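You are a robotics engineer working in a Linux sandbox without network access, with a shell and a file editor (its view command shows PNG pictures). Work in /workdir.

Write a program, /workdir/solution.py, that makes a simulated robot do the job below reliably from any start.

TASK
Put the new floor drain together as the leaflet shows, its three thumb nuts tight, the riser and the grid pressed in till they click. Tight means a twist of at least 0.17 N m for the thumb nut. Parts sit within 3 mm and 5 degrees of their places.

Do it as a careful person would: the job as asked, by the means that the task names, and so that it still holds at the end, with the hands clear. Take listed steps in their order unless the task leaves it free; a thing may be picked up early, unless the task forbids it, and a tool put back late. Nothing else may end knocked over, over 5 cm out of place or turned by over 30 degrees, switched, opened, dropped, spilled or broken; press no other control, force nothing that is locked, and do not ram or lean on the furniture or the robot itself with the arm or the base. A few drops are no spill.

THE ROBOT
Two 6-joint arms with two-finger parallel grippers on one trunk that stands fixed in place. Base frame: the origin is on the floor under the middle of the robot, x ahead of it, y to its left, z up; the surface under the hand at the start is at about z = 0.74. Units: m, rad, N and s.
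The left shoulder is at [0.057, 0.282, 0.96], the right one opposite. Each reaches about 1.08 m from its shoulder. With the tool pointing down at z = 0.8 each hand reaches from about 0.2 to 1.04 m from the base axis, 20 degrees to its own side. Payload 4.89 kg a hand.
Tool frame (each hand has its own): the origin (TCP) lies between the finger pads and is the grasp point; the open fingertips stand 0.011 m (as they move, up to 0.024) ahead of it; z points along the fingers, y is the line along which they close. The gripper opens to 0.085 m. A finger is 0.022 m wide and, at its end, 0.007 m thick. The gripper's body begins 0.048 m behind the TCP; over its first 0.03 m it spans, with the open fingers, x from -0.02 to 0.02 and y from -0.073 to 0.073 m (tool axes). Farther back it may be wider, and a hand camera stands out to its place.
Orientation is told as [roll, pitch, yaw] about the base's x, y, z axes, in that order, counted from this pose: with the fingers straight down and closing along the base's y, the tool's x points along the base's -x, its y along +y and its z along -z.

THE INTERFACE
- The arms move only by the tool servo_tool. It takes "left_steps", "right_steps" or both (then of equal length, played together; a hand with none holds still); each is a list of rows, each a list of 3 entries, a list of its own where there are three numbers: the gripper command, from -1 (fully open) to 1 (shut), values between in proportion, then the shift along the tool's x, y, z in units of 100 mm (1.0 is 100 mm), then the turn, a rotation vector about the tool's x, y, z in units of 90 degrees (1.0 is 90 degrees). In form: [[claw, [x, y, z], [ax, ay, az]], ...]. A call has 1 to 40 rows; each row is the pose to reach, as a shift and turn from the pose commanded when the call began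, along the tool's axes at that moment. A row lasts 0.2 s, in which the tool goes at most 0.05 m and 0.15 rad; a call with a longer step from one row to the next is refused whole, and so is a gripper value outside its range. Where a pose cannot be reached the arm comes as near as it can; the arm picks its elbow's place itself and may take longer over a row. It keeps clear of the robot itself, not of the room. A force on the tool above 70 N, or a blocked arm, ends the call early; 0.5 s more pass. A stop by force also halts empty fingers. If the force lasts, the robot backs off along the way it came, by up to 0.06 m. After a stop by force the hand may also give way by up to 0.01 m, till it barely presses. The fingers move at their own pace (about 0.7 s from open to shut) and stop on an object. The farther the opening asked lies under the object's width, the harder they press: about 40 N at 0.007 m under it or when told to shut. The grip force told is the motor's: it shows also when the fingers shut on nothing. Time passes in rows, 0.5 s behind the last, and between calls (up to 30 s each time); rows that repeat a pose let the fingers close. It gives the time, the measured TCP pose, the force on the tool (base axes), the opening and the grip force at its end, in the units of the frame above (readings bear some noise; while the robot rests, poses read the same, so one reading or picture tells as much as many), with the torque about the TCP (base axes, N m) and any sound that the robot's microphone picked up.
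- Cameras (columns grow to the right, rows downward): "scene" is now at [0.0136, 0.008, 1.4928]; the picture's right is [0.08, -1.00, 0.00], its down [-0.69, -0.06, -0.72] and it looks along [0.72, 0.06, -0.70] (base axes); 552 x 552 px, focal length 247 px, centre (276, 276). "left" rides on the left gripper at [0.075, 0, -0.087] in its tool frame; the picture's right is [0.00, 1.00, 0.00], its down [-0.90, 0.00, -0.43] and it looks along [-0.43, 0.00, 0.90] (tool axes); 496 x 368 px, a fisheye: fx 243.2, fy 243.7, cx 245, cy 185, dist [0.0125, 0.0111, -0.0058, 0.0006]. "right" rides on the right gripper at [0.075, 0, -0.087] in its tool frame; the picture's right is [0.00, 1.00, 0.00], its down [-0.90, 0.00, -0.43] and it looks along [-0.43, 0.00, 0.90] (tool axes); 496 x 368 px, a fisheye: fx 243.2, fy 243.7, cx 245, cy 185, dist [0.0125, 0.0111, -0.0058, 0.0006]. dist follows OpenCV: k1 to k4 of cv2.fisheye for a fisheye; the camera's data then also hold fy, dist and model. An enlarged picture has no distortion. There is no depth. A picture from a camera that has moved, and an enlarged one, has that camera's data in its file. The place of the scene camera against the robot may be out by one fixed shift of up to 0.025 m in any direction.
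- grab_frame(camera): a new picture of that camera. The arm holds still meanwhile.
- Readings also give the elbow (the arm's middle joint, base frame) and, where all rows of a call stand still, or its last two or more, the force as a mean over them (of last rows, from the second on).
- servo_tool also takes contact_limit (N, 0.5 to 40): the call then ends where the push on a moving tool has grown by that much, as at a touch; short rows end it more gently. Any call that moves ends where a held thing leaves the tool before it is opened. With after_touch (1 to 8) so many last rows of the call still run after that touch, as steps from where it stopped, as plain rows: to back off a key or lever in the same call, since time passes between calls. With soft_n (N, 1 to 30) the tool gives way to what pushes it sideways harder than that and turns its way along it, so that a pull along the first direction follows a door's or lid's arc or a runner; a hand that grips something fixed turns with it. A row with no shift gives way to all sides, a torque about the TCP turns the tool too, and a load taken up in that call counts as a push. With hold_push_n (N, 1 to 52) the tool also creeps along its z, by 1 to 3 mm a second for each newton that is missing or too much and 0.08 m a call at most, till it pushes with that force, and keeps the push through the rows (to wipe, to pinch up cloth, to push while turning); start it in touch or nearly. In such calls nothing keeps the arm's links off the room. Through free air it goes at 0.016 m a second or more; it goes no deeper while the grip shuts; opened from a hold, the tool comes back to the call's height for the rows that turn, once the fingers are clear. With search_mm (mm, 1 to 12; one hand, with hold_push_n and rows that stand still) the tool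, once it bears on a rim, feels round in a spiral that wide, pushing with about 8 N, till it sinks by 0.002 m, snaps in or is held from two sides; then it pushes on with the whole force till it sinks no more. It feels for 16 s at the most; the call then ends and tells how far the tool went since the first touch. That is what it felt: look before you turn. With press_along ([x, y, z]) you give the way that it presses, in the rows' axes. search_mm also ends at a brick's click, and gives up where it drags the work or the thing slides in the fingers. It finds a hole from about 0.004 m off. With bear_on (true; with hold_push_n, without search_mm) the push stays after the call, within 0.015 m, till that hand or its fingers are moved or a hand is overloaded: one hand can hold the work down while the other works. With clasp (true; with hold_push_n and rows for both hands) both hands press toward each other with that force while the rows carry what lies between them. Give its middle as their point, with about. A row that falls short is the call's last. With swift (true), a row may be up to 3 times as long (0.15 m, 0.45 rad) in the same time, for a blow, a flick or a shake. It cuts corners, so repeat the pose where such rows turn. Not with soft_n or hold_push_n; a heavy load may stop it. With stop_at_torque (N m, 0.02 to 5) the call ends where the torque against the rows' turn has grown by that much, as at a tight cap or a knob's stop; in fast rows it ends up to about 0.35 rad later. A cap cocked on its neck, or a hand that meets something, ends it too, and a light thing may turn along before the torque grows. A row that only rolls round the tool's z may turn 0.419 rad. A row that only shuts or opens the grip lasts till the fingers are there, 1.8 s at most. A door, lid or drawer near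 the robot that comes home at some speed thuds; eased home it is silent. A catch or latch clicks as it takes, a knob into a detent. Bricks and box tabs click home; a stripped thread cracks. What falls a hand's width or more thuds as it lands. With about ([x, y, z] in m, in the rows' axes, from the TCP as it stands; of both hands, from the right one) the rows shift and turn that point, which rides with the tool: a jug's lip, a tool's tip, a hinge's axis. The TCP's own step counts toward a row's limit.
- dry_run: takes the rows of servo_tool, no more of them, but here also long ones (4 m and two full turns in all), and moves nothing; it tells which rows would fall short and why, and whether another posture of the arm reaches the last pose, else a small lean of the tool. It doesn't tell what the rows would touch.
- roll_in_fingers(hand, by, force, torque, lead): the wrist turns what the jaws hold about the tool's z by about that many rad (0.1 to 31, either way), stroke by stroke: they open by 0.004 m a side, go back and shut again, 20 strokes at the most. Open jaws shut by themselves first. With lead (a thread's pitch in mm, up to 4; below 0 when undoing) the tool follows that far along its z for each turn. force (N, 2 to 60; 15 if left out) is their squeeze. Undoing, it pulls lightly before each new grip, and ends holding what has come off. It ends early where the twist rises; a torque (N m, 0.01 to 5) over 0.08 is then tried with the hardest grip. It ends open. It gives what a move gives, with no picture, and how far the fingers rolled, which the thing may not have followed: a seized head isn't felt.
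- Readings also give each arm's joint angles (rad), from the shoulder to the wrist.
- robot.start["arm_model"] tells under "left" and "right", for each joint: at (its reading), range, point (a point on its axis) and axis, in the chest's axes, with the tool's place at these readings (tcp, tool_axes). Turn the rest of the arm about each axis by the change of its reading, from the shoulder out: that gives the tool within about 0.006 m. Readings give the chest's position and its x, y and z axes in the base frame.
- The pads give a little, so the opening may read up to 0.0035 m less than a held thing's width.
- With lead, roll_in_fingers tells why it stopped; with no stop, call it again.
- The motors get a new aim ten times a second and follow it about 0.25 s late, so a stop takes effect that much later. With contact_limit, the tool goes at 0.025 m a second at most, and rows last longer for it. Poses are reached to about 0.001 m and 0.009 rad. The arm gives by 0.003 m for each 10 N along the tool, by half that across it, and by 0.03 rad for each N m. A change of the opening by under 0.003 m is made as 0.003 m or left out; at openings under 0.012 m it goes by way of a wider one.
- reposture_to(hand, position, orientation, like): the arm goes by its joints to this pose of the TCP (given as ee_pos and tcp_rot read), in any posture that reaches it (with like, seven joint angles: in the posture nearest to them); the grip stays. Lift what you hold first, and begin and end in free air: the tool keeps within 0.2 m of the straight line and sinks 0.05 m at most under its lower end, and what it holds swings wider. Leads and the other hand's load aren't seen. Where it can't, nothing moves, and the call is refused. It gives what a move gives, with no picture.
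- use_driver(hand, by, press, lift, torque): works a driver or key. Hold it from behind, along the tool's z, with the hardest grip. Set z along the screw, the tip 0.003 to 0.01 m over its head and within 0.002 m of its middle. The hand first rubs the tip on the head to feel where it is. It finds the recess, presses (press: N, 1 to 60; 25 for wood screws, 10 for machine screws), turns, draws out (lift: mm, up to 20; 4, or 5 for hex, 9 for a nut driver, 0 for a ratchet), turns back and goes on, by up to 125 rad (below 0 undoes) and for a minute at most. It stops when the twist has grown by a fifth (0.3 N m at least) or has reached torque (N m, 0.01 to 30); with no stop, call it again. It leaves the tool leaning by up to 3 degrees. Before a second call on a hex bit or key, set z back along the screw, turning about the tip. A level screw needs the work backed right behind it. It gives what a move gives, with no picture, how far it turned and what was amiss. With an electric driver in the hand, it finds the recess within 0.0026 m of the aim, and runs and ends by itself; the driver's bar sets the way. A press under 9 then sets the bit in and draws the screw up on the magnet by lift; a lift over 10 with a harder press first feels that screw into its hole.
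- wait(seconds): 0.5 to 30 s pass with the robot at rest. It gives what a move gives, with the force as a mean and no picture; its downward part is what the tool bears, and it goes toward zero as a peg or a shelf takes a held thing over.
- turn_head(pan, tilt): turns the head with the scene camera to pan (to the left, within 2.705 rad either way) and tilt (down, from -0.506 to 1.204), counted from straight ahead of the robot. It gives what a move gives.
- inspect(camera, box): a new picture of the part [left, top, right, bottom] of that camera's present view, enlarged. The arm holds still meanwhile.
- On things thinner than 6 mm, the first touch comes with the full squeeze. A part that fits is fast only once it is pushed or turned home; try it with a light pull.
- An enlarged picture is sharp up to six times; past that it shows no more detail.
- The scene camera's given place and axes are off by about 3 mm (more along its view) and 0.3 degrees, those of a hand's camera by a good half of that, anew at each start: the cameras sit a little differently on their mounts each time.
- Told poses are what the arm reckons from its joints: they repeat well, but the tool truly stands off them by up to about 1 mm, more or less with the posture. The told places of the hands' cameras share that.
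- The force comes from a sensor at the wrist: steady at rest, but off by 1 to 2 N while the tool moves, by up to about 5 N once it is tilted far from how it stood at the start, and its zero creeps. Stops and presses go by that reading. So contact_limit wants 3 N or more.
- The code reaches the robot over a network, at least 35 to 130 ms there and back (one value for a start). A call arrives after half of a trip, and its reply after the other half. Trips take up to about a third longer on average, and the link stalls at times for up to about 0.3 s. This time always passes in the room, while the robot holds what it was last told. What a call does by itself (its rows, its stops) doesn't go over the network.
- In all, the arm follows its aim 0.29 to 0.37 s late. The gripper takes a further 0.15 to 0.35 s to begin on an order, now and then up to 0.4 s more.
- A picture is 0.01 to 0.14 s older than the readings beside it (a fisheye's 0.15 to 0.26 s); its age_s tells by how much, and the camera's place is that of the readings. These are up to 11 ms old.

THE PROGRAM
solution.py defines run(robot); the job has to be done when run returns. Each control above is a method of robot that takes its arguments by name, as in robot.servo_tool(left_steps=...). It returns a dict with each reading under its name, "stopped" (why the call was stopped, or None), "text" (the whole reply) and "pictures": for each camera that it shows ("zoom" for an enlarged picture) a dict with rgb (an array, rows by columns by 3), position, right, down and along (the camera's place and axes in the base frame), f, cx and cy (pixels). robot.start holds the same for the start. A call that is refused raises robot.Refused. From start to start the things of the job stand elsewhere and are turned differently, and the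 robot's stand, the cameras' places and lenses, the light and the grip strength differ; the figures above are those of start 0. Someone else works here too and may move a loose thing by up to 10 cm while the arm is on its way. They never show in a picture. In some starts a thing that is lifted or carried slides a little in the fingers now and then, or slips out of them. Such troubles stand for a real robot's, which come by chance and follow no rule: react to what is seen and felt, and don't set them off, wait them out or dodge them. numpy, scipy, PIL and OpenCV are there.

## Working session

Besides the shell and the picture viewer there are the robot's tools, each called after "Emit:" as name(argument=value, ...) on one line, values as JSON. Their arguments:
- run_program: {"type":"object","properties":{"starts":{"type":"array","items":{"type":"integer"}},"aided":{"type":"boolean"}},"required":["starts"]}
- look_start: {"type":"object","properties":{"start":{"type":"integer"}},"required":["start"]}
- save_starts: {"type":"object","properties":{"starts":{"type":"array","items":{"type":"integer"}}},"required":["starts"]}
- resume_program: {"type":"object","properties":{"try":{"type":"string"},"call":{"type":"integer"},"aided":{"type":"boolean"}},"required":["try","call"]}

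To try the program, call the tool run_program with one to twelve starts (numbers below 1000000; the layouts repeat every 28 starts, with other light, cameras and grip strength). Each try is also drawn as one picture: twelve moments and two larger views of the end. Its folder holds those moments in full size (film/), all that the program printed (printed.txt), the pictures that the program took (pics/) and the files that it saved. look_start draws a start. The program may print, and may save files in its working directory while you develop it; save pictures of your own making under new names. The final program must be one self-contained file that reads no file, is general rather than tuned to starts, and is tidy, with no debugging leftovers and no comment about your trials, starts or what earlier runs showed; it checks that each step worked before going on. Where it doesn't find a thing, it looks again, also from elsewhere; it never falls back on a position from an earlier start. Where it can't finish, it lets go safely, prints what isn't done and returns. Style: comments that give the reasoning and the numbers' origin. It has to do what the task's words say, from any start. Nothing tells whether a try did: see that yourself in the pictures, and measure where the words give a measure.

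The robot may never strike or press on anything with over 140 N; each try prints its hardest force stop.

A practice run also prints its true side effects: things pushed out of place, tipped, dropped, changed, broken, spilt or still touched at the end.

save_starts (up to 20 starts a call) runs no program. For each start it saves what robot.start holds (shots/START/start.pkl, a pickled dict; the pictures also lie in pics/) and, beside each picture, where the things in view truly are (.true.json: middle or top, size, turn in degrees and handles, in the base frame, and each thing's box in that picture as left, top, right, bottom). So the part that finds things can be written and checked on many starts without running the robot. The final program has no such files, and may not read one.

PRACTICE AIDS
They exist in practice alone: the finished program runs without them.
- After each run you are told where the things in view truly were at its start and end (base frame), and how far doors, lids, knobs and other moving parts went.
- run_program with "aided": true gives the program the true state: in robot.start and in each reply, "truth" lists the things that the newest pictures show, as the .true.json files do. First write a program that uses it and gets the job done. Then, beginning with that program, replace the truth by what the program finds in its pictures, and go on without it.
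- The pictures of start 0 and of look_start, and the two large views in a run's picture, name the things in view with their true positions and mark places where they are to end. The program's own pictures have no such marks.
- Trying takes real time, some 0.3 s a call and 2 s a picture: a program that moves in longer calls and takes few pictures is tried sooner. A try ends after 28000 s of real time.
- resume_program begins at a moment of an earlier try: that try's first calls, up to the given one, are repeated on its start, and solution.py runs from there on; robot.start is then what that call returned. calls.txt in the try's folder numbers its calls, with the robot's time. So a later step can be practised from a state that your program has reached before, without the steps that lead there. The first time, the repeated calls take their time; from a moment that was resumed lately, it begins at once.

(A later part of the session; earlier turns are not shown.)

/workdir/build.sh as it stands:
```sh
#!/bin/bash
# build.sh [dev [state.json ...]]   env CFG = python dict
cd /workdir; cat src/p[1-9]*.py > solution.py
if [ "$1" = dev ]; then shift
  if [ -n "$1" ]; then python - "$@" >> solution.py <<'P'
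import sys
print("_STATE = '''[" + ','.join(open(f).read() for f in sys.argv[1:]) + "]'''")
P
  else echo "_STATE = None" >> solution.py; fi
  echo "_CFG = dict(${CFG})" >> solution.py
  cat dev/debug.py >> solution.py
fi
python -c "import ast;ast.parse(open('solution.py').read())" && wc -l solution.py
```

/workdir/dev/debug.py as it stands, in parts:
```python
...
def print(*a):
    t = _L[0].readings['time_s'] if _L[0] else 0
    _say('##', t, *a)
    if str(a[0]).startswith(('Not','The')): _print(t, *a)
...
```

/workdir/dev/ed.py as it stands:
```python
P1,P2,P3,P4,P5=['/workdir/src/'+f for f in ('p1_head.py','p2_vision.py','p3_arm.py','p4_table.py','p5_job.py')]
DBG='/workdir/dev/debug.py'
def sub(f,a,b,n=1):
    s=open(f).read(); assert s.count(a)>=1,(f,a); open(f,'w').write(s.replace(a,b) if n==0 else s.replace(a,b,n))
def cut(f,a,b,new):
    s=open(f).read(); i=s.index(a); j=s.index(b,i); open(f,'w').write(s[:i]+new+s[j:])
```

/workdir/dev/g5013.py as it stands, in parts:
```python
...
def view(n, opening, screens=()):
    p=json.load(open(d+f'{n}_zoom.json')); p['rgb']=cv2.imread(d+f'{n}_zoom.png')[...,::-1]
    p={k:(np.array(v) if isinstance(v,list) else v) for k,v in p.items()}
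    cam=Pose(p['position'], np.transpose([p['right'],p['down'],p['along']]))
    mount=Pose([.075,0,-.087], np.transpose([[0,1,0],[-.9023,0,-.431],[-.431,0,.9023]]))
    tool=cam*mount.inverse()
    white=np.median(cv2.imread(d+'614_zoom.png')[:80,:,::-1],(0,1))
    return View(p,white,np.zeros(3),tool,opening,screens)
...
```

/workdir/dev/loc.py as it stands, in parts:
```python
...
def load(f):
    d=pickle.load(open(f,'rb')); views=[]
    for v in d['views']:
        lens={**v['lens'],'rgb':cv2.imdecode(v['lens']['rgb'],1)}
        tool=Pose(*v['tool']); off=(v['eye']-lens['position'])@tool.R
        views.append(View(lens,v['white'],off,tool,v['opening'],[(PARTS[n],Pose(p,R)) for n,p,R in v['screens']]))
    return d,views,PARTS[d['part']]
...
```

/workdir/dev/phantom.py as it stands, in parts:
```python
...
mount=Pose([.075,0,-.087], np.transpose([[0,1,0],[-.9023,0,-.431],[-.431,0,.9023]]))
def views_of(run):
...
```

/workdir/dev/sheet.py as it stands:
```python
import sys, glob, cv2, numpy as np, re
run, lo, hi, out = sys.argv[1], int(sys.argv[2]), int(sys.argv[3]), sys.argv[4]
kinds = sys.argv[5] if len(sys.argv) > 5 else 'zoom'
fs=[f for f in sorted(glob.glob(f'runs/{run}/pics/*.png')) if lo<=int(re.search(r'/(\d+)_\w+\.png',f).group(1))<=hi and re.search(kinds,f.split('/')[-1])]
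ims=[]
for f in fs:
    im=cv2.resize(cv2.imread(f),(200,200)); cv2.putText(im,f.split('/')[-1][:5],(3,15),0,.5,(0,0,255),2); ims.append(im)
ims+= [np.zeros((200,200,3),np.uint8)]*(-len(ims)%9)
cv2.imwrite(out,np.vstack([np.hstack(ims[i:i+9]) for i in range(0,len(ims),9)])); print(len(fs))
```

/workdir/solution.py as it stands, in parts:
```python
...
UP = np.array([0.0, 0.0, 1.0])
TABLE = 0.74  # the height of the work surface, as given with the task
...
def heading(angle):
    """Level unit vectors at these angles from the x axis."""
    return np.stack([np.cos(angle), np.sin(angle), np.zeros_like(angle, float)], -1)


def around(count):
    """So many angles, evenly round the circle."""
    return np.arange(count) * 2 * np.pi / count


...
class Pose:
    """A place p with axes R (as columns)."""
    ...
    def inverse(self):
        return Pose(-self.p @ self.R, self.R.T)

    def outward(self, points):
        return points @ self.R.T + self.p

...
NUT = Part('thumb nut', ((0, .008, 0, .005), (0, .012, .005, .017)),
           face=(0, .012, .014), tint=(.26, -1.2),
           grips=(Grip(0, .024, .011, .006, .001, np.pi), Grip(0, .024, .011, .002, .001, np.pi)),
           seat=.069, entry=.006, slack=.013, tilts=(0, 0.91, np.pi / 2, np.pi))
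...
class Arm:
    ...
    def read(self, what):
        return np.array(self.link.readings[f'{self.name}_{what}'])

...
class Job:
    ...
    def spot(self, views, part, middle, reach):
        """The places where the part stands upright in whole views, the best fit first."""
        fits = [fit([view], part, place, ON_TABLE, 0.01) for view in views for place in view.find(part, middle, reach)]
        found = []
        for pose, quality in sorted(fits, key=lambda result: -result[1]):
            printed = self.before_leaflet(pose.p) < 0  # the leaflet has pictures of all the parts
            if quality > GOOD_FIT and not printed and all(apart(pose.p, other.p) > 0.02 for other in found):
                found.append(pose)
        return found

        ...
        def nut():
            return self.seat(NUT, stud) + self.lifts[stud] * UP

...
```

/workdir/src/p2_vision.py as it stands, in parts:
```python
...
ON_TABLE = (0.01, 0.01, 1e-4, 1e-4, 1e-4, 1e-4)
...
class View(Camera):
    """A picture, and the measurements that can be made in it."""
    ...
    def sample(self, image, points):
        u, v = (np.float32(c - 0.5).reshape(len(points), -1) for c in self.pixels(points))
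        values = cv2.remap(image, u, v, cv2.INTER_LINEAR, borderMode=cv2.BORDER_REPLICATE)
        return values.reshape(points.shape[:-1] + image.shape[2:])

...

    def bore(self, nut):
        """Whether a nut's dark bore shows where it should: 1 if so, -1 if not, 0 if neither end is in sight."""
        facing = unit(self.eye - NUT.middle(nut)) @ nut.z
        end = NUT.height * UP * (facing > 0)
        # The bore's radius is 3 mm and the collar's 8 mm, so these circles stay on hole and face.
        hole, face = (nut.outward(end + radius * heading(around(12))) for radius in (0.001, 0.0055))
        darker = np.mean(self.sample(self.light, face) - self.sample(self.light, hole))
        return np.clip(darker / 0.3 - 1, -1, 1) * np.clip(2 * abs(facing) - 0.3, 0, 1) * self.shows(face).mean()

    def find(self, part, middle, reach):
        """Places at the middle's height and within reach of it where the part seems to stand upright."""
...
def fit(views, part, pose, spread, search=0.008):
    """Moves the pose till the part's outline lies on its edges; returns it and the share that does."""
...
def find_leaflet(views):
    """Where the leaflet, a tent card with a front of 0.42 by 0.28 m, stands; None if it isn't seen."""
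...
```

```bash
cd /workdir && python - <<'E'
exec(open('/workdir/dev/ed.py').read())
sub(P2, '''    def bore(self, nut):''', '''    def is_brass(self, nut):
        """Whether a nut shows its colour anywhere round its side; a lamp's image on the floor only gleams like it."""
        side = nut.outward(0.011 * heading(around(24)) + 0.008 * UP)
        return np.linalg.norm(self.sample(self.tint, side) - NUT.tint, axis=1).min() < 0.8  # white is 1.2 off

    def bore(self, nut):''')
sub(P5, '''        fits = [fit([view], part, place, ON_TABLE, 0.01) for view in views for place in view.find(part, middle, reach)]
''', '''        fits = [fit([view], part, place, ON_TABLE, 0.01) for view in views for place in view.find(part, middle, reach)
                if part is not NUT or view.is_brass(place)]
''')
E
./build.sh; awk 'length>120' solution.py; sed -n 232,250p src/p2_vision.py
cat > dev/phantom2.py <<'E'
import sys; sys.path.insert(0,'/workdir/dev')
from phantom import *
def two(run):
    views=views_of(run); job=Job.__new__(Job); job.leaflet=find_leaflet(views)
    return run,[p.p[:2].round(2).tolist() for p in job.spot(views,NUT,np.array([.8,0,TABLE]),.6)]
if __name__=='__main__':
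    old=dict(pickle.load(open('dev/phantom.pkl','rb')))
    with Pool(2) as p: res=p.map(two,sorted(old))
    for run,pl in res:
        real=[r for r in old[run] if r[4]>.4]
        ok=all(any(np.hypot(r[0]-x,r[1]-y)<.03 for x,y in pl[:3]) for r in real)
        if len(pl)!=3 or not ok: print(run,ok,pl)
    print(len(res),'checked')
    # close views in which the nut's top is bleached
    for n in (233,279,304):
        f=f'runs/066_start5029/pics/{n}_zoom.png'; p=json.load(open(f[:-3]+'json')); p['rgb']=cv2.imread(f)[...,::-1]
        cam=Pose(p['position'], np.transpose([p['right'],p['down'],p['along']]))
        v=View(p,np.median(cv2.imread('runs/066_start5029/pics/003_left.png')[60:200,120:380,::-1],(0,1)),np.zeros(3),cam*mount.inverse(),.085)
        h,w=p['rgb'].shape[:2]; ray=cam.R@np.array([(w*.49-p['cx'])/p['f'],(h*.55-p['cy'])/p['f'],1]); top=cam.p+ray*(.757-cam.p[2])/ray[2]
        print(n, v.is_brass(Pose([*top[:2],.74])))
E
time timeout 200 python dev/phantom2.py
```

```text
1887 solution.py
            share = cv2.filter2D(shown, -1, kernel)
            means.append(cv2.filter2D(like, -1, kernel) / np.maximum(share, 1e-3))
            enough &= share > 0.4  # of the zone is in sight
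        score = (means[0] - means[1]) * enough
        places = []
        while len(places) < 8 and score.max() > 0.25:
            peak = grid[np.unravel_index(score.argmax(), score.shape)]
            places.append(Pose(peak - height * UP))
            score[apart(grid, peak) < 0.018] = 0  # two nuts, the smallest parts, can't stand this close
        return places

    def pin_strength(self, tops, pose, radius, length):
        """How clearly a round pin or hole, along the pose's z, shows with its top at each place."""
        side = unit(np.cross(tops - self.eye, pose.z))[:, None]
        depths = np.arange(0.002, length, 0.002)[:, None]
        rim = np.broadcast_to(heading(around(16)) @ pose.R.T, (len(tops), 16, 3))
        out = np.hstack([rim, *(np.repeat(s * side, len(depths), 1) for s in (1, -1))])
        points = tops[:, None] + radius * out - np.vstack([np.zeros((16, 1)), depths, depths]) * pose.z
        step = self.sample(self.logs, points + 0.0005 * out) - self.sample(self.logs, points - 0.0005 * out)
runs/066_start5028 True [[0.8, 0.17], [0.64, 0.08], [0.92, -0.08], [0.71, 0.35]]
60 checked
233 True
279 True
304 True
real	1m4.173s
user	1m57.493s
sys	0m1.850s
```

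```bash
cd /workdir && cp solution.py dev/final_067.py; rm -rf src_bak9; cp -r src src_bak9; diff dev/final_066.py solution.py
```

```text
407a408,412
>     def is_brass(self, nut):
>         """Whether a nut shows its colour anywhere round its side; a lamp's image on the floor only gleams like it."""
>         side = nut.outward(0.011 * heading(around(24)) + 0.008 * UP)
>         return np.linalg.norm(self.sample(self.tint, side) - NUT.tint, axis=1).min() < 0.8  # white is 1.2 off
> 
1124c1129,1130
<         fits = [fit([view], part, place, ON_TABLE, 0.01) for view in views for place in view.find(part, middle, reach)]
---
>         fits = [fit([view], part, place, ON_TABLE, 0.01) for view in views for place in view.find(part, middle, reach)
>                 if part is not NUT or view.is_brass(place)]
```

Emit:
run_program(starts=[5041,5047,5054,5055,5057,5060,5061,5063,5064,5065,5066,5067])

```text
start 5041: the program ran to its end; ended at 982 s after 511 calls; force stops 0; side effects: none; picture: runs/067_start5041/film.png
truly, at the start (base frame, m): drain pot middle [0.863, 0.062, 0.777], turned -90.0 degrees; trap cup middle [1.04, 0.004, 0.762], turned -44.0 degrees; flange seal middle [0.928, -0.163, 0.754], turned -97.0 degrees; clamp ring middle [0.902, 0.372, 0.756], turned -64.0 degrees; hair sieve middle [1.078, 0.265, 0.754], turned -14.0 degrees; thumb nut middle [0.942, 0.175, 0.748], turned -96.0 degrees; thumb nut middle [0.808, 0.199, 0.748], turned 2.0 degrees; thumb nut middle [0.722, 0.132, 0.748], turned -173.0 degrees; drain riser middle [0.759, -0.166, 0.782], turned 114.0 degrees; drain grid middle [0.86, -0.368, 0.748], turned 120.0 degrees; ring rest middle [0.902, 0.372, 0.746], turned -64.0 degrees
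truly, at the end (base frame, m): drain pot middle [0.833, 0.041, 0.777], turned -100.0 degrees; trap cup middle [0.822, 0.043, 0.766], turned -70.0 degrees; clamp ring middle [0.822, 0.043, 0.805], turned -101.0 degrees; hair sieve middle [0.822, 0.043, 0.82], turned -101.0 degrees; thumb nut middle [0.843, -0.018, 0.817], turned 25.0 degrees; thumb nut middle [0.863, 0.092, 0.817], turned 74.0 degrees; thumb nut middle [0.759, 0.054, 0.817], turned -66.0 degrees; drain riser middle [0.822, 0.043, 0.8], turned 84.0 degrees; drain grid middle [0.822, 0.043, 0.846], turned 170.0 degrees; ring rest middle [0.902, 0.372, 0.746], turned -64.0 degrees
Looking afresh: the thumb nut slipped out of the fingers.
A thumb nut is tight, at 0.29 N m.
A thumb nut is tight, at 0.27 N m.
A thumb nut is tight, at 0.30 N m.
Looking afresh: the riser does not click in.
Looking afresh: the left hand was stopped: stopped in row 2 (left hand): the held thing left the tool; the commanded pose is now the measured one.
The riser has clicked in.
Looking afresh: the left hand was stopped: stopped in row 1 (left hand): the held thing left the tool; the commanded pose is now the measured one.
The grid has clicked in.
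The drain is put together.

start 5047: the program ran to its end; ended at 1170 s after 600 calls; force stops 0; side effects: none; picture: runs/067_start5047/film.png
truly, at the start (base frame, m): drain pot middle [0.833, -0.098, 0.777], turned -84.0 degrees; trap cup middle [0.674, -0.035, 0.762], turned 23.0 degrees; flange seal middle [0.874, -0.272, 0.754], turned -98.0 degrees; clamp ring middle [0.738, 0.269, 0.756], turned -88.0 degrees; hair sieve middle [0.934, 0.13, 0.754], turned 76.0 degrees; thumb nut middle [0.674, -0.24, 0.748], turned 48.0 degrees; thumb nut middle [0.723, 0.056, 0.748], turned -39.0 degrees; thumb nut middle [0.981, -0.076, 0.748], turned -121.0 degrees; drain riser middle [0.965, -0.429, 0.782], turned 137.0 degrees; drain grid middle [0.747, -0.479, 0.748], turned -14.0 degrees; ring rest middle [0.738, 0.269, 0.746], turned -88.0 degrees; seal rest middle [0.874, -0.272, 0.746], turned -98.0 degrees
truly, at the end (base frame, m): drain pot middle [0.805, -0.088, 0.777], turned -91.0 degrees; trap cup middle [0.794, -0.088, 0.766], turned 2.0 degrees; clamp ring middle [0.794, -0.088, 0.805], turned -91.0 degrees; hair sieve middle [0.794, -0.088, 0.82], turned 65.0 degrees; thumb nut middle [0.73, -0.087, 0.817], turned -169.0 degrees; thumb nut middle [0.826, -0.033, 0.817], turned 57.0 degrees; thumb nut middle [0.825, -0.144, 0.817], turned 162.0 degrees; drain riser middle [0.794, -0.088, 0.8], turned 169.0 degrees; drain grid middle [0.794, -0.088, 0.846], turned -1.0 degrees; ring rest middle [0.738, 0.269, 0.746], turned -88.0 degrees; seal rest middle [0.873, -0.272, 0.746], turned -98.0 degrees
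Looking afresh: the fingers missed the thumb nut.
Looking afresh: the thumb nut slipped out of the fingers.
Looking afresh: the thumb nut is not where it was last seen.
Looking afresh: the thumb nut slipped out of the fingers.
Looking afresh: the thumb nut slipped out of the fingers.
A thumb nut is tight, at 0.26 N m.
A thumb nut is tight, at 0.30 N m.
A thumb nut is tight, at 0.28 N m.
The riser has clicked in.
The grid has clicked in.
The drain is put together.

start 5054: the program ran to its end; ended at 1062 s after 580 calls; force stops 0; side effects: none; picture: runs/067_start5054/film.png
truly, at the start (base frame, m): drain pot middle [0.818, -0.11, 0.777], turned 10.0 degrees; trap cup middle [0.967, -0.136, 0.762], turned -12.0 degrees; flange seal middle [0.91, -0.298, 0.754], turned -92.0 degrees; clamp ring middle [0.843, 0.224, 0.756], turned -109.0 degrees; hair sieve middle [0.974, 0.013, 0.754], turned -4.0 degrees; thumb nut middle [0.675, 0.057, 0.748], turned -53.0 degrees; thumb nut middle [0.66, -0.182, 0.748], turned 134.0 degrees; thumb nut middle [0.687, 0.154, 0.748], turned -145.0 degrees; drain riser middle [0.67, -0.365, 0.782], turned -15.0 degrees; drain grid middle [0.961, -0.495, 0.748], turned 69.0 degrees; ring rest middle [0.843, 0.224, 0.746], turned -109.0 degrees; seal rest middle [0.91, -0.298, 0.746], turned -92.0 degrees
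truly, at the end (base frame, m): drain pot middle [0.793, -0.088, 0.777], turned 8.0 degrees; trap cup middle [0.794, -0.099, 0.766], turned 22.0 degrees; flange seal middle [0.795, -0.099, 0.798], turned 29.0 degrees; clamp ring middle [0.794, -0.099, 0.805], turned -113.0 degrees; hair sieve middle [0.794, -0.099, 0.82], turned -16.0 degrees; thumb nut middle [0.845, -0.06, 0.817], turned 59.0 degrees; thumb nut middle [0.735, -0.075, 0.817], turned -116.0 degrees; thumb nut middle [0.803, -0.163, 0.817], turned -41.0 degrees; drain riser middle [0.794, -0.099, 0.8], turned 61.0 degrees; drain grid middle [0.794, -0.099, 0.846], turned 97.0 degrees; ring rest middle [0.844, 0.224, 0.746], turned -109.0 degrees
Looking afresh: the seal slipped out of the fingers.
Looking afresh: the clamp ring slipped out of the fingers.
A thumb nut is tight, at 0.26 N m.
A thumb nut is tight, at 0.33 N m.
A thumb nut is tight, at 0.27 N m.
The riser has clicked in.
The grid has clicked in.
The drain is put together.

start 5055: the program ran to its end; ended at 743 s after 384 calls; force stops 0; side effects: none; picture: runs/067_start5055/film.png
truly, at the start (base frame, m): drain pot middle [0.675, -0.074, 0.777], turned -1.0 degrees; trap cup middle [0.627, 0.34, 0.762], turned -82.0 degrees; flange seal middle [0.755, -0.246, 0.754], turned -87.0 degrees; clamp ring middle [0.751, 0.291, 0.756], turned -88.0 degrees; hair sieve middle [0.961, 0.189, 0.754], turned 177.0 degrees; thumb nut middle [0.89, 0.089, 0.748], turned 124.0 degrees; thumb nut middle [0.705, 0.135, 0.748], turned 146.0 degrees; thumb nut middle [0.769, 0.146, 0.748], turned 121.0 degrees; drain riser middle [0.844, -0.03, 0.782], turned -148.0 degrees; drain grid middle [0.718, -0.48, 0.748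], turned 52.0 degrees; ring rest middle [0.751, 0.291, 0.746], turned -88.0 degrees; seal rest middle [0.755, -0.246, 0.746], turned -87.0 degrees
truly, at the end (base frame, m): drain pot middle [0.675, -0.073, 0.777], turned -5.0 degrees; trap cup middle [0.674, -0.084, 0.766], turned -117.0 degrees; flange seal middle [0.674, -0.085, 0.798], turned -53.0 degrees; clamp ring middle [0.674, -0.084, 0.805], turned -125.0 degrees; hair sieve middle [0.674, -0.085, 0.82], turned 162.0 degrees; thumb nut middle [0.668, -0.148, 0.817], turned -94.0 degrees; thumb nut middle [0.732, -0.058, 0.817], turned -104.0 degrees; thumb nut middle [0.621, -0.047, 0.817], turned -161.0 degrees; drain riser middle [0.674, -0.084, 0.8], turned -123.0 degrees; drain grid middle [0.674, -0.084, 0.846], turned 85.0 degrees; ring rest middle [0.751, 0.291, 0.746], turned -88.0 degrees; seal rest middle [0.756, -0.246, 0.746], turned -87.0 degrees
A thumb nut is tight, at 0.29 N m.
A thumb nut is tight, at 0.28 N m.
A thumb nut is tight, at 0.29 N m.
The riser has clicked in.
The grid has clicked in.
The drain is put together.

start 5057: the program ran to its end; ended at 785 s after 397 calls; force stops 0; side effects: none; picture: runs/067_start5057/film.png
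truly, at the start (base frame, m): drain pot middle [0.796, 0.082, 0.777], turned -90.0 degrees; trap cup middle [0.741, 0.236, 0.762], turned -98.0 degrees; flange seal middle [0.931, -0.126, 0.754], turned -116.0 degrees; clamp ring middle [0.781, 0.407, 0.756], turned -57.0 degrees; hair sieve middle [1.028, 0.273, 0.754], turned -155.0 degrees; thumb nut middle [0.879, 0.199, 0.748], turned -170.0 degrees; thumb nut middle [0.813, -0.043, 0.748], turned 89.0 degrees; thumb nut middle [0.722, -0.057, 0.748], turned -114.0 degrees; drain riser middle [0.732, -0.407, 0.782], turned -51.0 degrees; drain grid middle [0.952, -0.315, 0.748], turned -42.0 degrees; ring rest middle [0.781, 0.407, 0.746], turned -57.0 degrees
truly, at the end (base frame, m): drain pot middle [0.805, 0.085, 0.777], turned -103.0 degrees; trap cup middle [0.794, 0.088, 0.766], turned -109.0 degrees; flange seal middle [0.794, 0.088, 0.798], turned -109.0 degrees; clamp ring middle [0.794, 0.088, 0.805], turned -103.0 degrees; hair sieve middle [0.793, 0.089, 0.82], turned -167.0 degrees; thumb nut middle [0.837, 0.135, 0.817], turned -24.0 degrees; thumb nut middle [0.813, 0.027, 0.817], turned -141.0 degrees; thumb nut middle [0.731, 0.102, 0.817], turned 26.0 degrees; drain riser middle [0.794, 0.088, 0.8], turned -64.0 degrees; drain grid middle [0.794, 0.088, 0.846], turned -14.0 degrees; ring rest middle [0.781, 0.407, 0.746], turned -57.0 degrees
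A thumb nut is tight, at 0.30 N m.
A thumb nut is tight, at 0.30 N m.
A thumb nut is tight, at 0.26 N m.
The riser has clicked in.
The grid has clicked in.
The drain is put together.

start 5060: the program ran to its end; ended at 779 s after 402 calls; force stops 0; side effects: none; picture: runs/067_start5060/film.png
truly, at the start (base frame, m): drain pot middle [0.817, -0.107, 0.777], turned -99.0 degrees; trap cup middle [0.833, 0.062, 0.762], turned -124.0 degrees; flange seal middle [0.948, -0.309, 0.754], turned -70.0 degrees; clamp ring middle [0.848, 0.212, 0.756], turned -94.0 degrees; hair sieve middle [0.965, 0.06, 0.754], turned 105.0 degrees; thumb nut middle [0.713, 0.12, 0.748], turned -140.0 degrees; thumb nut middle [0.657, 0.061, 0.748], turned -103.0 degrees; thumb nut middle [0.708, 0.014, 0.748], turned -20.0 degrees; drain riser middle [0.7, -0.328, 0.782], turned 93.0 degrees; drain grid middle [0.835, -0.541, 0.748], turned 16.0 degrees; ring rest middle [0.848, 0.212, 0.746], turned -94.0 degrees
truly, at the end (base frame, m): drain pot middle [0.797, -0.104, 0.777], turned -110.0 degrees; trap cup middle [0.786, -0.1, 0.766], turned 176.0 degrees; flange seal middle [0.787, -0.1, 0.798], turned -79.0 degrees; clamp ring middle [0.787, -0.1, 0.805], turned -109.0 degrees; hair sieve middle [0.786, -0.101, 0.82], turned 95.0 degrees; thumb nut middle [0.798, -0.163, 0.817], turned -42.0 degrees; thumb nut middle [0.836, -0.059, 0.817], turned -28.0 degrees; thumb nut middle [0.726, -0.078, 0.817], turned 113.0 degrees; drain riser middle [0.786, -0.1, 0.8], turned 164.0 degrees; drain grid middle [0.786, -0.1, 0.846], turned 70.0 degrees; ring rest middle [0.848, 0.212, 0.746], turned -94.0 degrees
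A thumb nut is tight, at 0.29 N m.
A thumb nut is tight, at 0.27 N m.
A thumb nut is tight, at 0.32 N m.
The riser has clicked in.
The grid has clicked in.
The drain is put together.

start 5061: the program ran to its end; ended at 855 s after 428 calls; force stops 0; side effects: none; picture: runs/067_start5061/film.png
truly, at the start (base frame, m): drain pot middle [0.787, -0.066, 0.777], turned 20.0 degrees; trap cup middle [0.977, -0.06, 0.762], turned -94.0 degrees; flange seal middle [0.947, -0.274, 0.754], turned -117.0 degrees; clamp ring middle [0.82, 0.255, 0.756], turned -83.0 degrees; hair sieve middle [0.981, 0.096, 0.754], turned -144.0 degrees; thumb nut middle [0.638, -0.137, 0.748], turned -136.0 degrees; thumb nut middle [0.863, 0.141, 0.748], turned 172.0 degrees; thumb nut middle [0.771, -0.213, 0.748], turned 33.0 degrees; drain riser middle [0.709, -0.335, 0.782], turned 179.0 degrees; drain grid middle [0.82, -0.497, 0.748], turned 28.0 degrees; ring rest middle [0.82, 0.255, 0.746], turned -83.0 degrees
truly, at the end (base frame, m): drain pot middle [0.788, -0.065, 0.777], turned 18.0 degrees; trap cup middle [0.791, -0.076, 0.766], turned -95.0 degrees; clamp ring middle [0.792, -0.076, 0.805], turned -103.0 degrees; hair sieve middle [0.791, -0.076, 0.82], turned -156.0 degrees; thumb nut middle [0.729, -0.062, 0.817], turned -19.0 degrees; thumb nut middle [0.835, -0.028, 0.817], turned -64.0 degrees; thumb nut middle [0.811, -0.137, 0.817], turned -156.0 degrees; drain riser middle [0.792, -0.076, 0.8], turned -101.0 degrees; drain grid middle [0.792, -0.076, 0.846], turned 17.0 degrees; ring rest middle [0.82, 0.255, 0.746], turned -83.0 degrees
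Looking afresh: the fingers missed the thumb nut.
A thumb nut is tight, at 0.27 N m.
A thumb nut is tight, at 0.30 N m.
A thumb nut is tight, at 0.26 N m.
The riser has clicked in.
The grid has clicked in.
The drain is put together.

start 5063: the program ran to its end; ended at 828 s after 422 calls; force stops 0; side effects: none; picture: runs/067_start5063/film.png
truly, at the start (base frame, m): drain pot middle [0.809, -0.059, 0.777], turned -91.0 degrees; trap cup middle [0.654, 0.049, 0.762], turned -166.0 degrees; flange seal middle [0.811, -0.237, 0.754], turned -83.0 degrees; clamp ring middle [0.804, 0.115, 0.756], turned -88.0 degrees; hair sieve middle [0.946, 0.143, 0.754], turned -169.0 degrees; thumb nut middle [0.667, -0.152, 0.748], turned -86.0 degrees; thumb nut middle [0.666, -0.037, 0.748], turned -144.0 degrees; drain riser middle [0.714, -0.402, 0.782], turned 77.0 degrees; drain grid middle [0.977, -0.445, 0.748], turned 108.0 degrees; seal rest middle [0.811, -0.237, 0.746], turned -83.0 degrees; ring rest middle [0.804, 0.115, 0.746], turned -88.0 degrees
truly, at the end (base frame, m): drain pot middle [0.812, -0.059, 0.777], turned -95.0 degrees; trap cup middle [0.801, -0.058, 0.766], turned 138.0 degrees; clamp ring middle [0.8, -0.058, 0.805], turned -95.0 degrees; hair sieve middle [0.8, -0.059, 0.82], turned 125.0 degrees; thumb nut middle [0.827, -0.116, 0.817], turned 25.0 degrees; thumb nut middle [0.737, -0.052, 0.817], turned 13.0 degrees; thumb nut middle [0.838, -0.006, 0.817], turned 114.0 degrees; drain riser middle [0.8, -0.058, 0.8], turned 71.0 degrees; drain grid middle [0.8, -0.058, 0.846], turned 175.0 degrees; seal rest middle [0.811, -0.238, 0.746], turned -83.0 degrees
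Looking afresh: the fingers missed the thumb nut.
A thumb nut is tight, at 0.26 N m.
A thumb nut is tight, at 0.30 N m.
A thumb nut is tight, at 0.32 N m.
The riser has clicked in.
Looking afresh: the right hand was stopped: stopped in row 1 (right hand): the held thing left the tool; the commanded pose is now the measured one.
The grid has clicked in.
The drain is put together.

start 5064: the program ran to its end; ended at 798 s after 418 calls; force stops 0; side effects: none; picture: runs/067_start5064/film.png
truly, at the start (base frame, m): drain pot middle [0.843, 0.099, 0.777], turned 90.0 degrees; trap cup middle [0.976, 0.162, 0.762], turned -94.0 degrees; flange seal middle [0.863, -0.123, 0.754], turned -64.0 degrees; clamp ring middle [0.705, 0.358, 0.756], turned -121.0 degrees; hair sieve middle [1.016, 0.323, 0.754], turned 84.0 degrees; thumb nut middle [0.719, 0.067, 0.748], turned 47.0 degrees; thumb nut middle [0.614, 0.007, 0.748], turned 150.0 degrees; thumb nut middle [0.709, -0.008, 0.748], turned -72.0 degrees; drain riser middle [0.673, -0.201, 0.782], turned 40.0 degrees; drain grid middle [0.831, -0.311, 0.748], turned -140.0 degrees; ring rest middle [0.705, 0.358, 0.746], turned -121.0 degrees; seal rest middle [0.863, -0.123, 0.746], turned -64.0 degrees
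truly, at the end (base frame, m): drain pot middle [0.736, 0.16, 0.777], turned 87.0 degrees; trap cup middle [0.747, 0.16, 0.766], turned -95.0 degrees; flange seal middle [0.748, 0.159, 0.798], turned -47.0 degrees; clamp ring middle [0.747, 0.159, 0.805], turned -154.0 degrees; hair sieve middle [0.747, 0.16, 0.82], turned 70.0 degrees; thumb nut middle [0.712, 0.106, 0.817], turned -145.0 degrees; thumb nut middle [0.718, 0.216, 0.817], turned -67.0 degrees; thumb nut middle [0.811, 0.156, 0.817], turned 86.0 degrees; drain riser middle [0.747, 0.159, 0.8], turned 57.0 degrees; drain grid middle [0.747, 0.159, 0.846], turned -93.0 degrees; ring rest middle [0.705, 0.358, 0.746], turned -121.0 degrees
A thumb nut is tight, at 0.26 N m.
A thumb nut is tight, at 0.28 N m.
A thumb nut is tight, at 0.30 N m.
The riser has clicked in.
The grid has clicked in.
The drain is put together.

start 5065: the program ran to its end; ended at 843 s after 429 calls; force stops 0; side effects: none; picture: runs/067_start5065/film.png
truly, at the start (base frame, m): drain pot middle [0.768, 0.058, 0.777], turned 82.0 degrees; trap cup middle [0.935, 0.135, 0.762], turned 147.0 degrees; flange seal middle [0.91, -0.199, 0.754], turned -87.0 degrees; clamp ring middle [0.748, 0.243, 0.756], turned -89.0 degrees; hair sieve middle [0.918, 0.255, 0.754], turned 144.0 degrees; thumb nut middle [0.713, -0.121, 0.748], turned -92.0 degrees; thumb nut middle [0.62, -0.091, 0.748], turned 109.0 degrees; thumb nut middle [0.636, 0.182, 0.748], turned 52.0 degrees; drain riser middle [0.683, -0.324, 0.782], turned -164.0 degrees; drain grid middle [0.794, -0.474, 0.748], turned -28.0 degrees; ring rest middle [0.748, 0.243, 0.746], turned -89.0 degrees; seal rest middle [0.91, -0.199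, 0.746], turned -87.0 degrees
truly, at the end (base frame, m): drain pot middle [0.78, 0.053, 0.777], turned 69.0 degrees; trap cup middle [0.791, 0.049, 0.766], turned 36.0 degrees; clamp ring middle [0.791, 0.049, 0.805], turned -171.0 degrees; hair sieve middle [0.791, 0.049, 0.82], turned 124.0 degrees; thumb nut middle [0.741, 0.008, 0.817], turned -6.0 degrees; thumb nut middle [0.85, 0.027, 0.817], turned -110.0 degrees; thumb nut middle [0.78, 0.112, 0.817], turned 166.0 degrees; drain riser middle [0.791, 0.049, 0.8], turned -125.0 degrees; drain grid middle [0.791, 0.049, 0.846], turned 69.0 degrees; ring rest middle [0.748, 0.243, 0.746], turned -89.0 degrees
Looking afresh: the fingers missed the thumb nut.
A thumb nut is tight, at 0.26 N m.
A thumb nut is tight, at 0.32 N m.
A thumb nut is tight, at 0.26 N m.
The riser has clicked in.
The grid has clicked in.
The drain is put together.

start 5066: the program ran to its end; ended at 912 s after 456 calls; force stops 0; side effects: none; picture: runs/067_start5066/film.png
truly, at the start (base frame, m): drain pot middle [0.776, 0.059, 0.777], turned 3.0 degrees; trap cup middle [0.836, 0.255, 0.762], turned 0.0 degrees; flange seal middle [0.877, -0.134, 0.754], turned -117.0 degrees; clamp ring middle [0.696, 0.275, 0.756], turned -86.0 degrees; hair sieve middle [0.955, 0.082, 0.754], turned -95.0 degrees; thumb nut middle [0.582, 0.245, 0.748], turned -75.0 degrees; thumb nut middle [0.922, 0.185, 0.748], turned -113.0 degrees; thumb nut middle [0.64, 0.013, 0.748], turned 81.0 degrees; drain riser middle [0.67, -0.17, 0.782], turned -60.0 degrees; drain grid middle [0.96, -0.332, 0.748], turned -4.0 degrees; ring rest middle [0.696, 0.275, 0.746], turned -86.0 degrees; seal rest middle [0.877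, -0.134, 0.746], turned -117.0 degrees
truly, at the end (base frame, m): drain pot middle [0.775, 0.053, 0.777], turned -7.0 degrees; trap cup middle [0.774, 0.042, 0.766], turned -37.0 degrees; clamp ring middle [0.774, 0.042, 0.805], turned -128.0 degrees; hair sieve middle [0.774, 0.043, 0.82], turned -89.0 degrees; thumb nut middle [0.766, -0.022, 0.817], turned 43.0 degrees; thumb nut middle [0.832, 0.067, 0.817], turned 3.0 degrees; thumb nut middle [0.722, 0.08, 0.817], turned -156.0 degrees; drain riser middle [0.774, 0.042, 0.8], turned -17.0 degrees; drain grid middle [0.774, 0.042, 0.846], turned -7.0 degrees; ring rest middle [0.695, 0.276, 0.746], turned -86.0 degrees
Looking afresh: the thumb nut slipped out of the fingers.
A thumb nut is tight, at 0.27 N m.
A thumb nut is tight, at 0.26 N m.
A thumb nut is tight, at 0.28 N m.
The riser has clicked in.
The grid has clicked in.
The drain is put together.

start 5067: the program ran to its end; ended at 756 s after 383 calls; force stops 0; side effects: none; picture: runs/067_start5067/film.png
truly, at the start (base frame, m): drain pot middle [0.803, 0.015, 0.777], turned -104.0 degrees; trap cup middle [0.646, 0.078, 0.762], turned -12.0 degrees; flange seal middle [0.848, -0.257, 0.754], turned -113.0 degrees; clamp ring middle [0.712, 0.315, 0.756], turned -73.0 degrees; hair sieve middle [0.91, 0.259, 0.754], turned -156.0 degrees; thumb nut middle [0.785, 0.183, 0.748], turned -134.0 degrees; thumb nut middle [0.818, -0.146, 0.748], turned 124.0 degrees; thumb nut middle [0.656, -0.062, 0.748], turned 165.0 degrees; drain riser middle [0.661, -0.249, 0.782], turned 88.0 degrees; drain grid middle [0.7, -0.426, 0.748], turned 97.0 degrees; ring rest middle [0.712, 0.315, 0.746], turned -73.0 degrees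; seal rest middle [0.848, -0.257, 0.746], turned -113.0 degrees
truly, at the end (base frame, m): drain pot middle [0.812, 0.013, 0.777], turned -111.0 degrees; trap cup middle [0.802, 0.017, 0.766], turned -23.0 degrees; flange seal middle [0.802, 0.015, 0.798], turned -64.0 degrees; clamp ring middle [0.802, 0.017, 0.805], turned -111.0 degrees; hair sieve middle [0.802, 0.016, 0.82], turned 176.0 degrees; thumb nut middle [0.851, 0.057, 0.817], turned -31.0 degrees; thumb nut middle [0.812, -0.047, 0.817], turned -112.0 degrees; thumb nut middle [0.742, 0.039, 0.817], turned -27.0 degrees; drain riser middle [0.802, 0.017, 0.8], turned 41.0 degrees; drain grid middle [0.802, 0.017, 0.846], turned 159.0 degrees; ring rest middle [0.712, 0.315, 0.746], turned -73.0 degrees; seal rest middle [0.849, -0.257, 0.746], turned -113.0 degrees
A thumb nut is tight, at 0.26 N m.
A thumb nut is tight, at 0.26 N m.
A thumb nut is tight, at 0.29 N m.
The riser has clicked in.
The grid has clicked in.
The drain is put together.
```

```bash
cd /workdir && cmp solution.py dev/final_067.py && echo same && cmp solution.py runs/067_start5041/solution.py && echo same_as_run; ls runs/067_start5041/pics | grep png | tail -48 | tr '\n' ' '; python dev/sheet.py 067_start5041 425 999 pics/s5041.jpg; python dev/sheet.py 067_start5063 395 999 pics/s5063.jpg
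python - <<'E'
import glob, cv2, numpy as np
# the last close-up before the blue ring is picked: the seal on the pot
ims=[]
for s in (5041,5047,5061,5063,5065,5066):
    fs=sorted(glob.glob(f'runs/067_start{s}/pics/*_zoom.png')); last=None
    for i,f in enumerate(fs):
        im=cv2.imread(f).astype(int); blue=((im[...,0]-im[...,2])>45)&((im[...,0]-im[...,1])>25)
        if blue.mean()>.2: break
    im=cv2.resize(cv2.imread(fs[i-1]),(300,300)); cv2.putText(im,f'{s} {fs[i-1][-12:-9]}',(3,18),0,.6,(0,0,255),2); ims.append(im)
a=np.hstack(ims); b=cv2.imread('pics/s5041.jpg'); c=cv2.imread('pics/s5063.jpg')
cv2.imwrite('pics/last.jpg',np.vstack([a,b,c]))
E
```

```text
same
same_as_run
280_zoom.png 281_zoom.png 296_zoom.png 297_zoom.png 299_zoom.png 304_zoom.png 312_zoom.png 313_zoom.png 328_zoom.png 329_zoom.png 332_zoom.png 338_zoom.png 362_zoom.png 369_zoom.png 393_zoom.png 399_zoom.png 422_zoom.png 433_zoom.png 434_zoom.png 443_zoom.png 446_zoom.png 448_zoom.png 451_zoom.png 453_zoom.png 465_left.png 467_left.png 468_right.png 470_right.png 473_zoom.png 484_left.png 486_left.png 487_right.png 489_right.png 493_zoom.png 505_zoom.png 508_zoom.png 511_zoom.png 513_zoom.png 522_zoom.png 523_zoom.png 531_zoom.png 534_zoom.png 536_zoom.png 539_zoom.png 542_zoom.png 552_zoom.png 553_zoom.png 558_zoom.png 23
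13
```

View /workdir/pics/last.jpg

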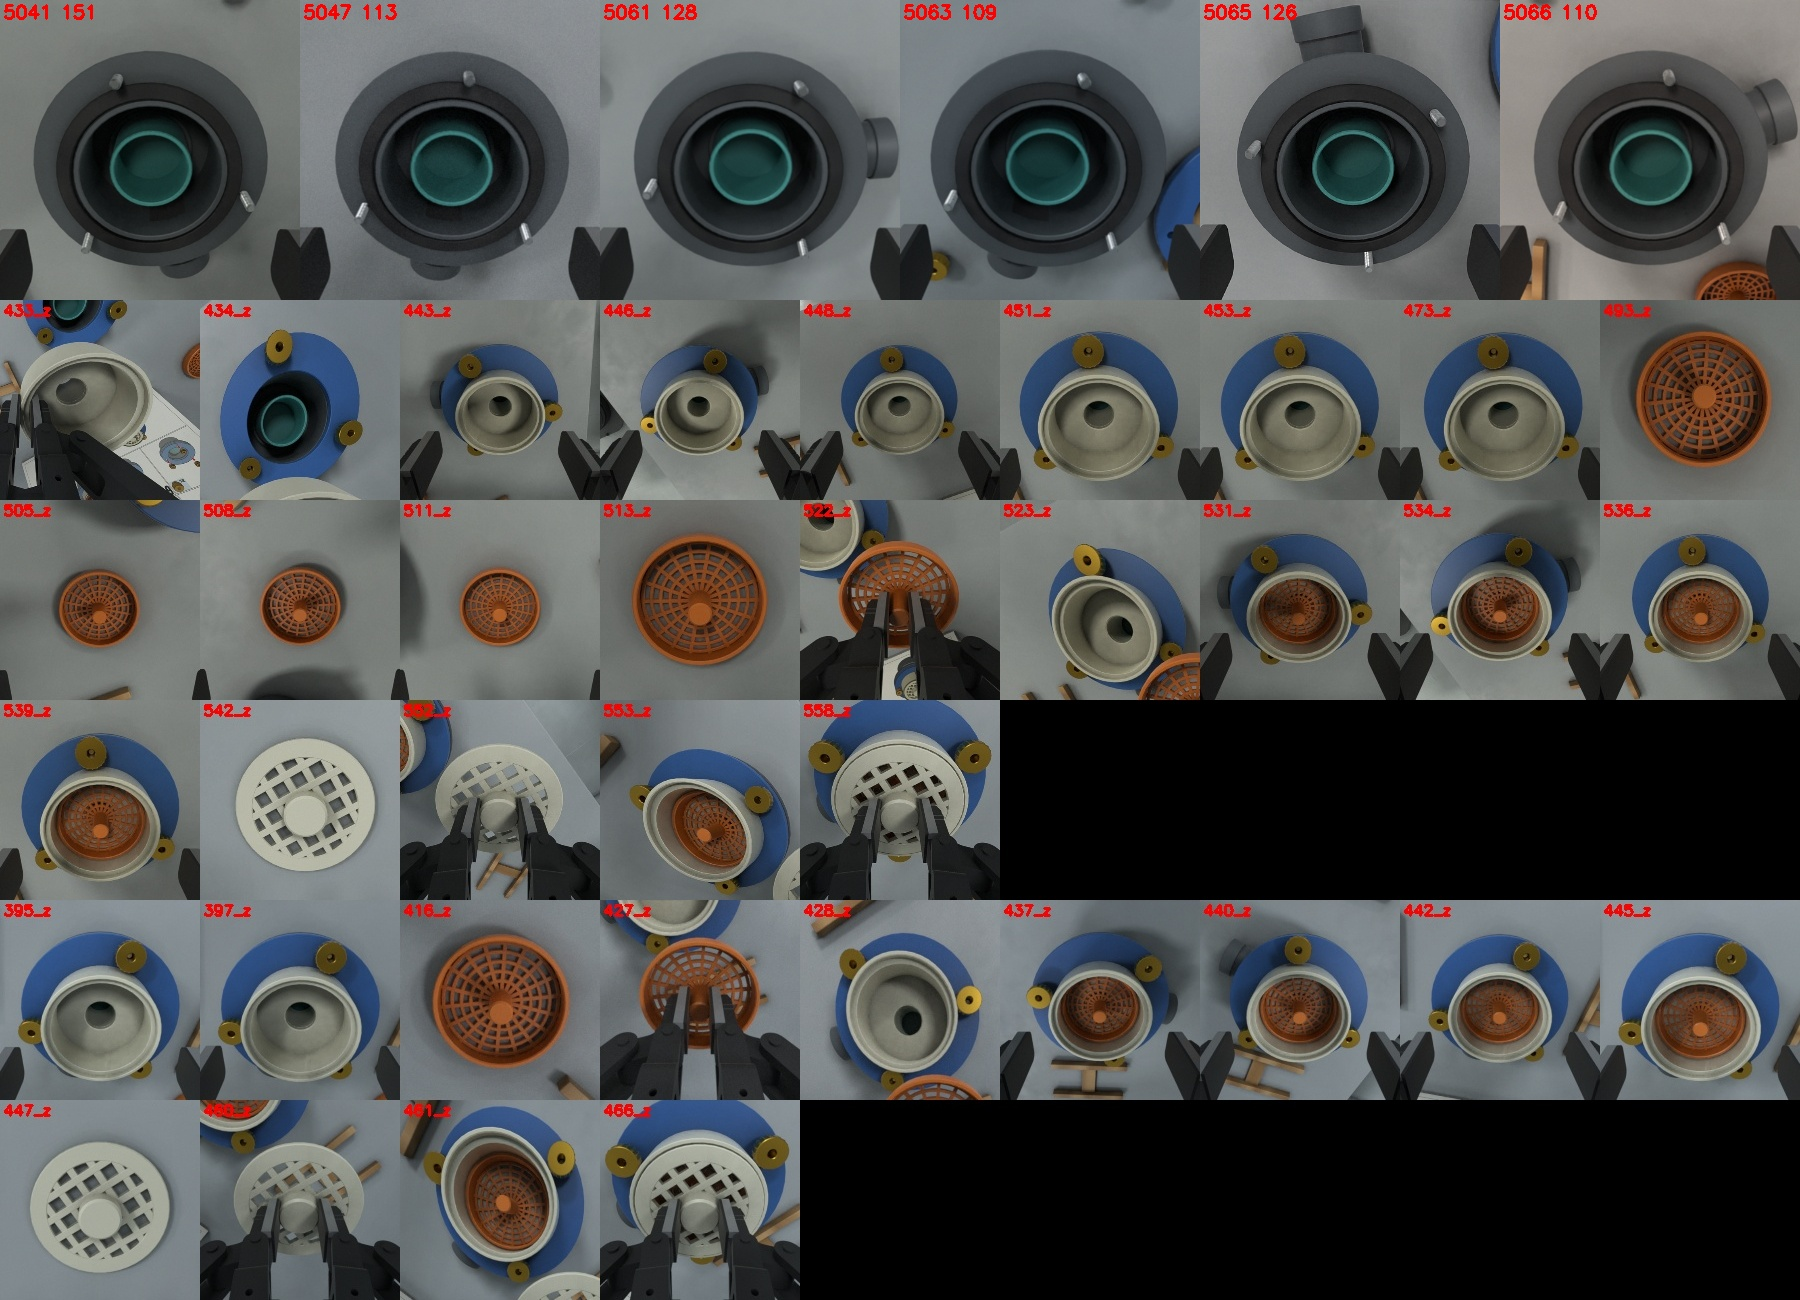

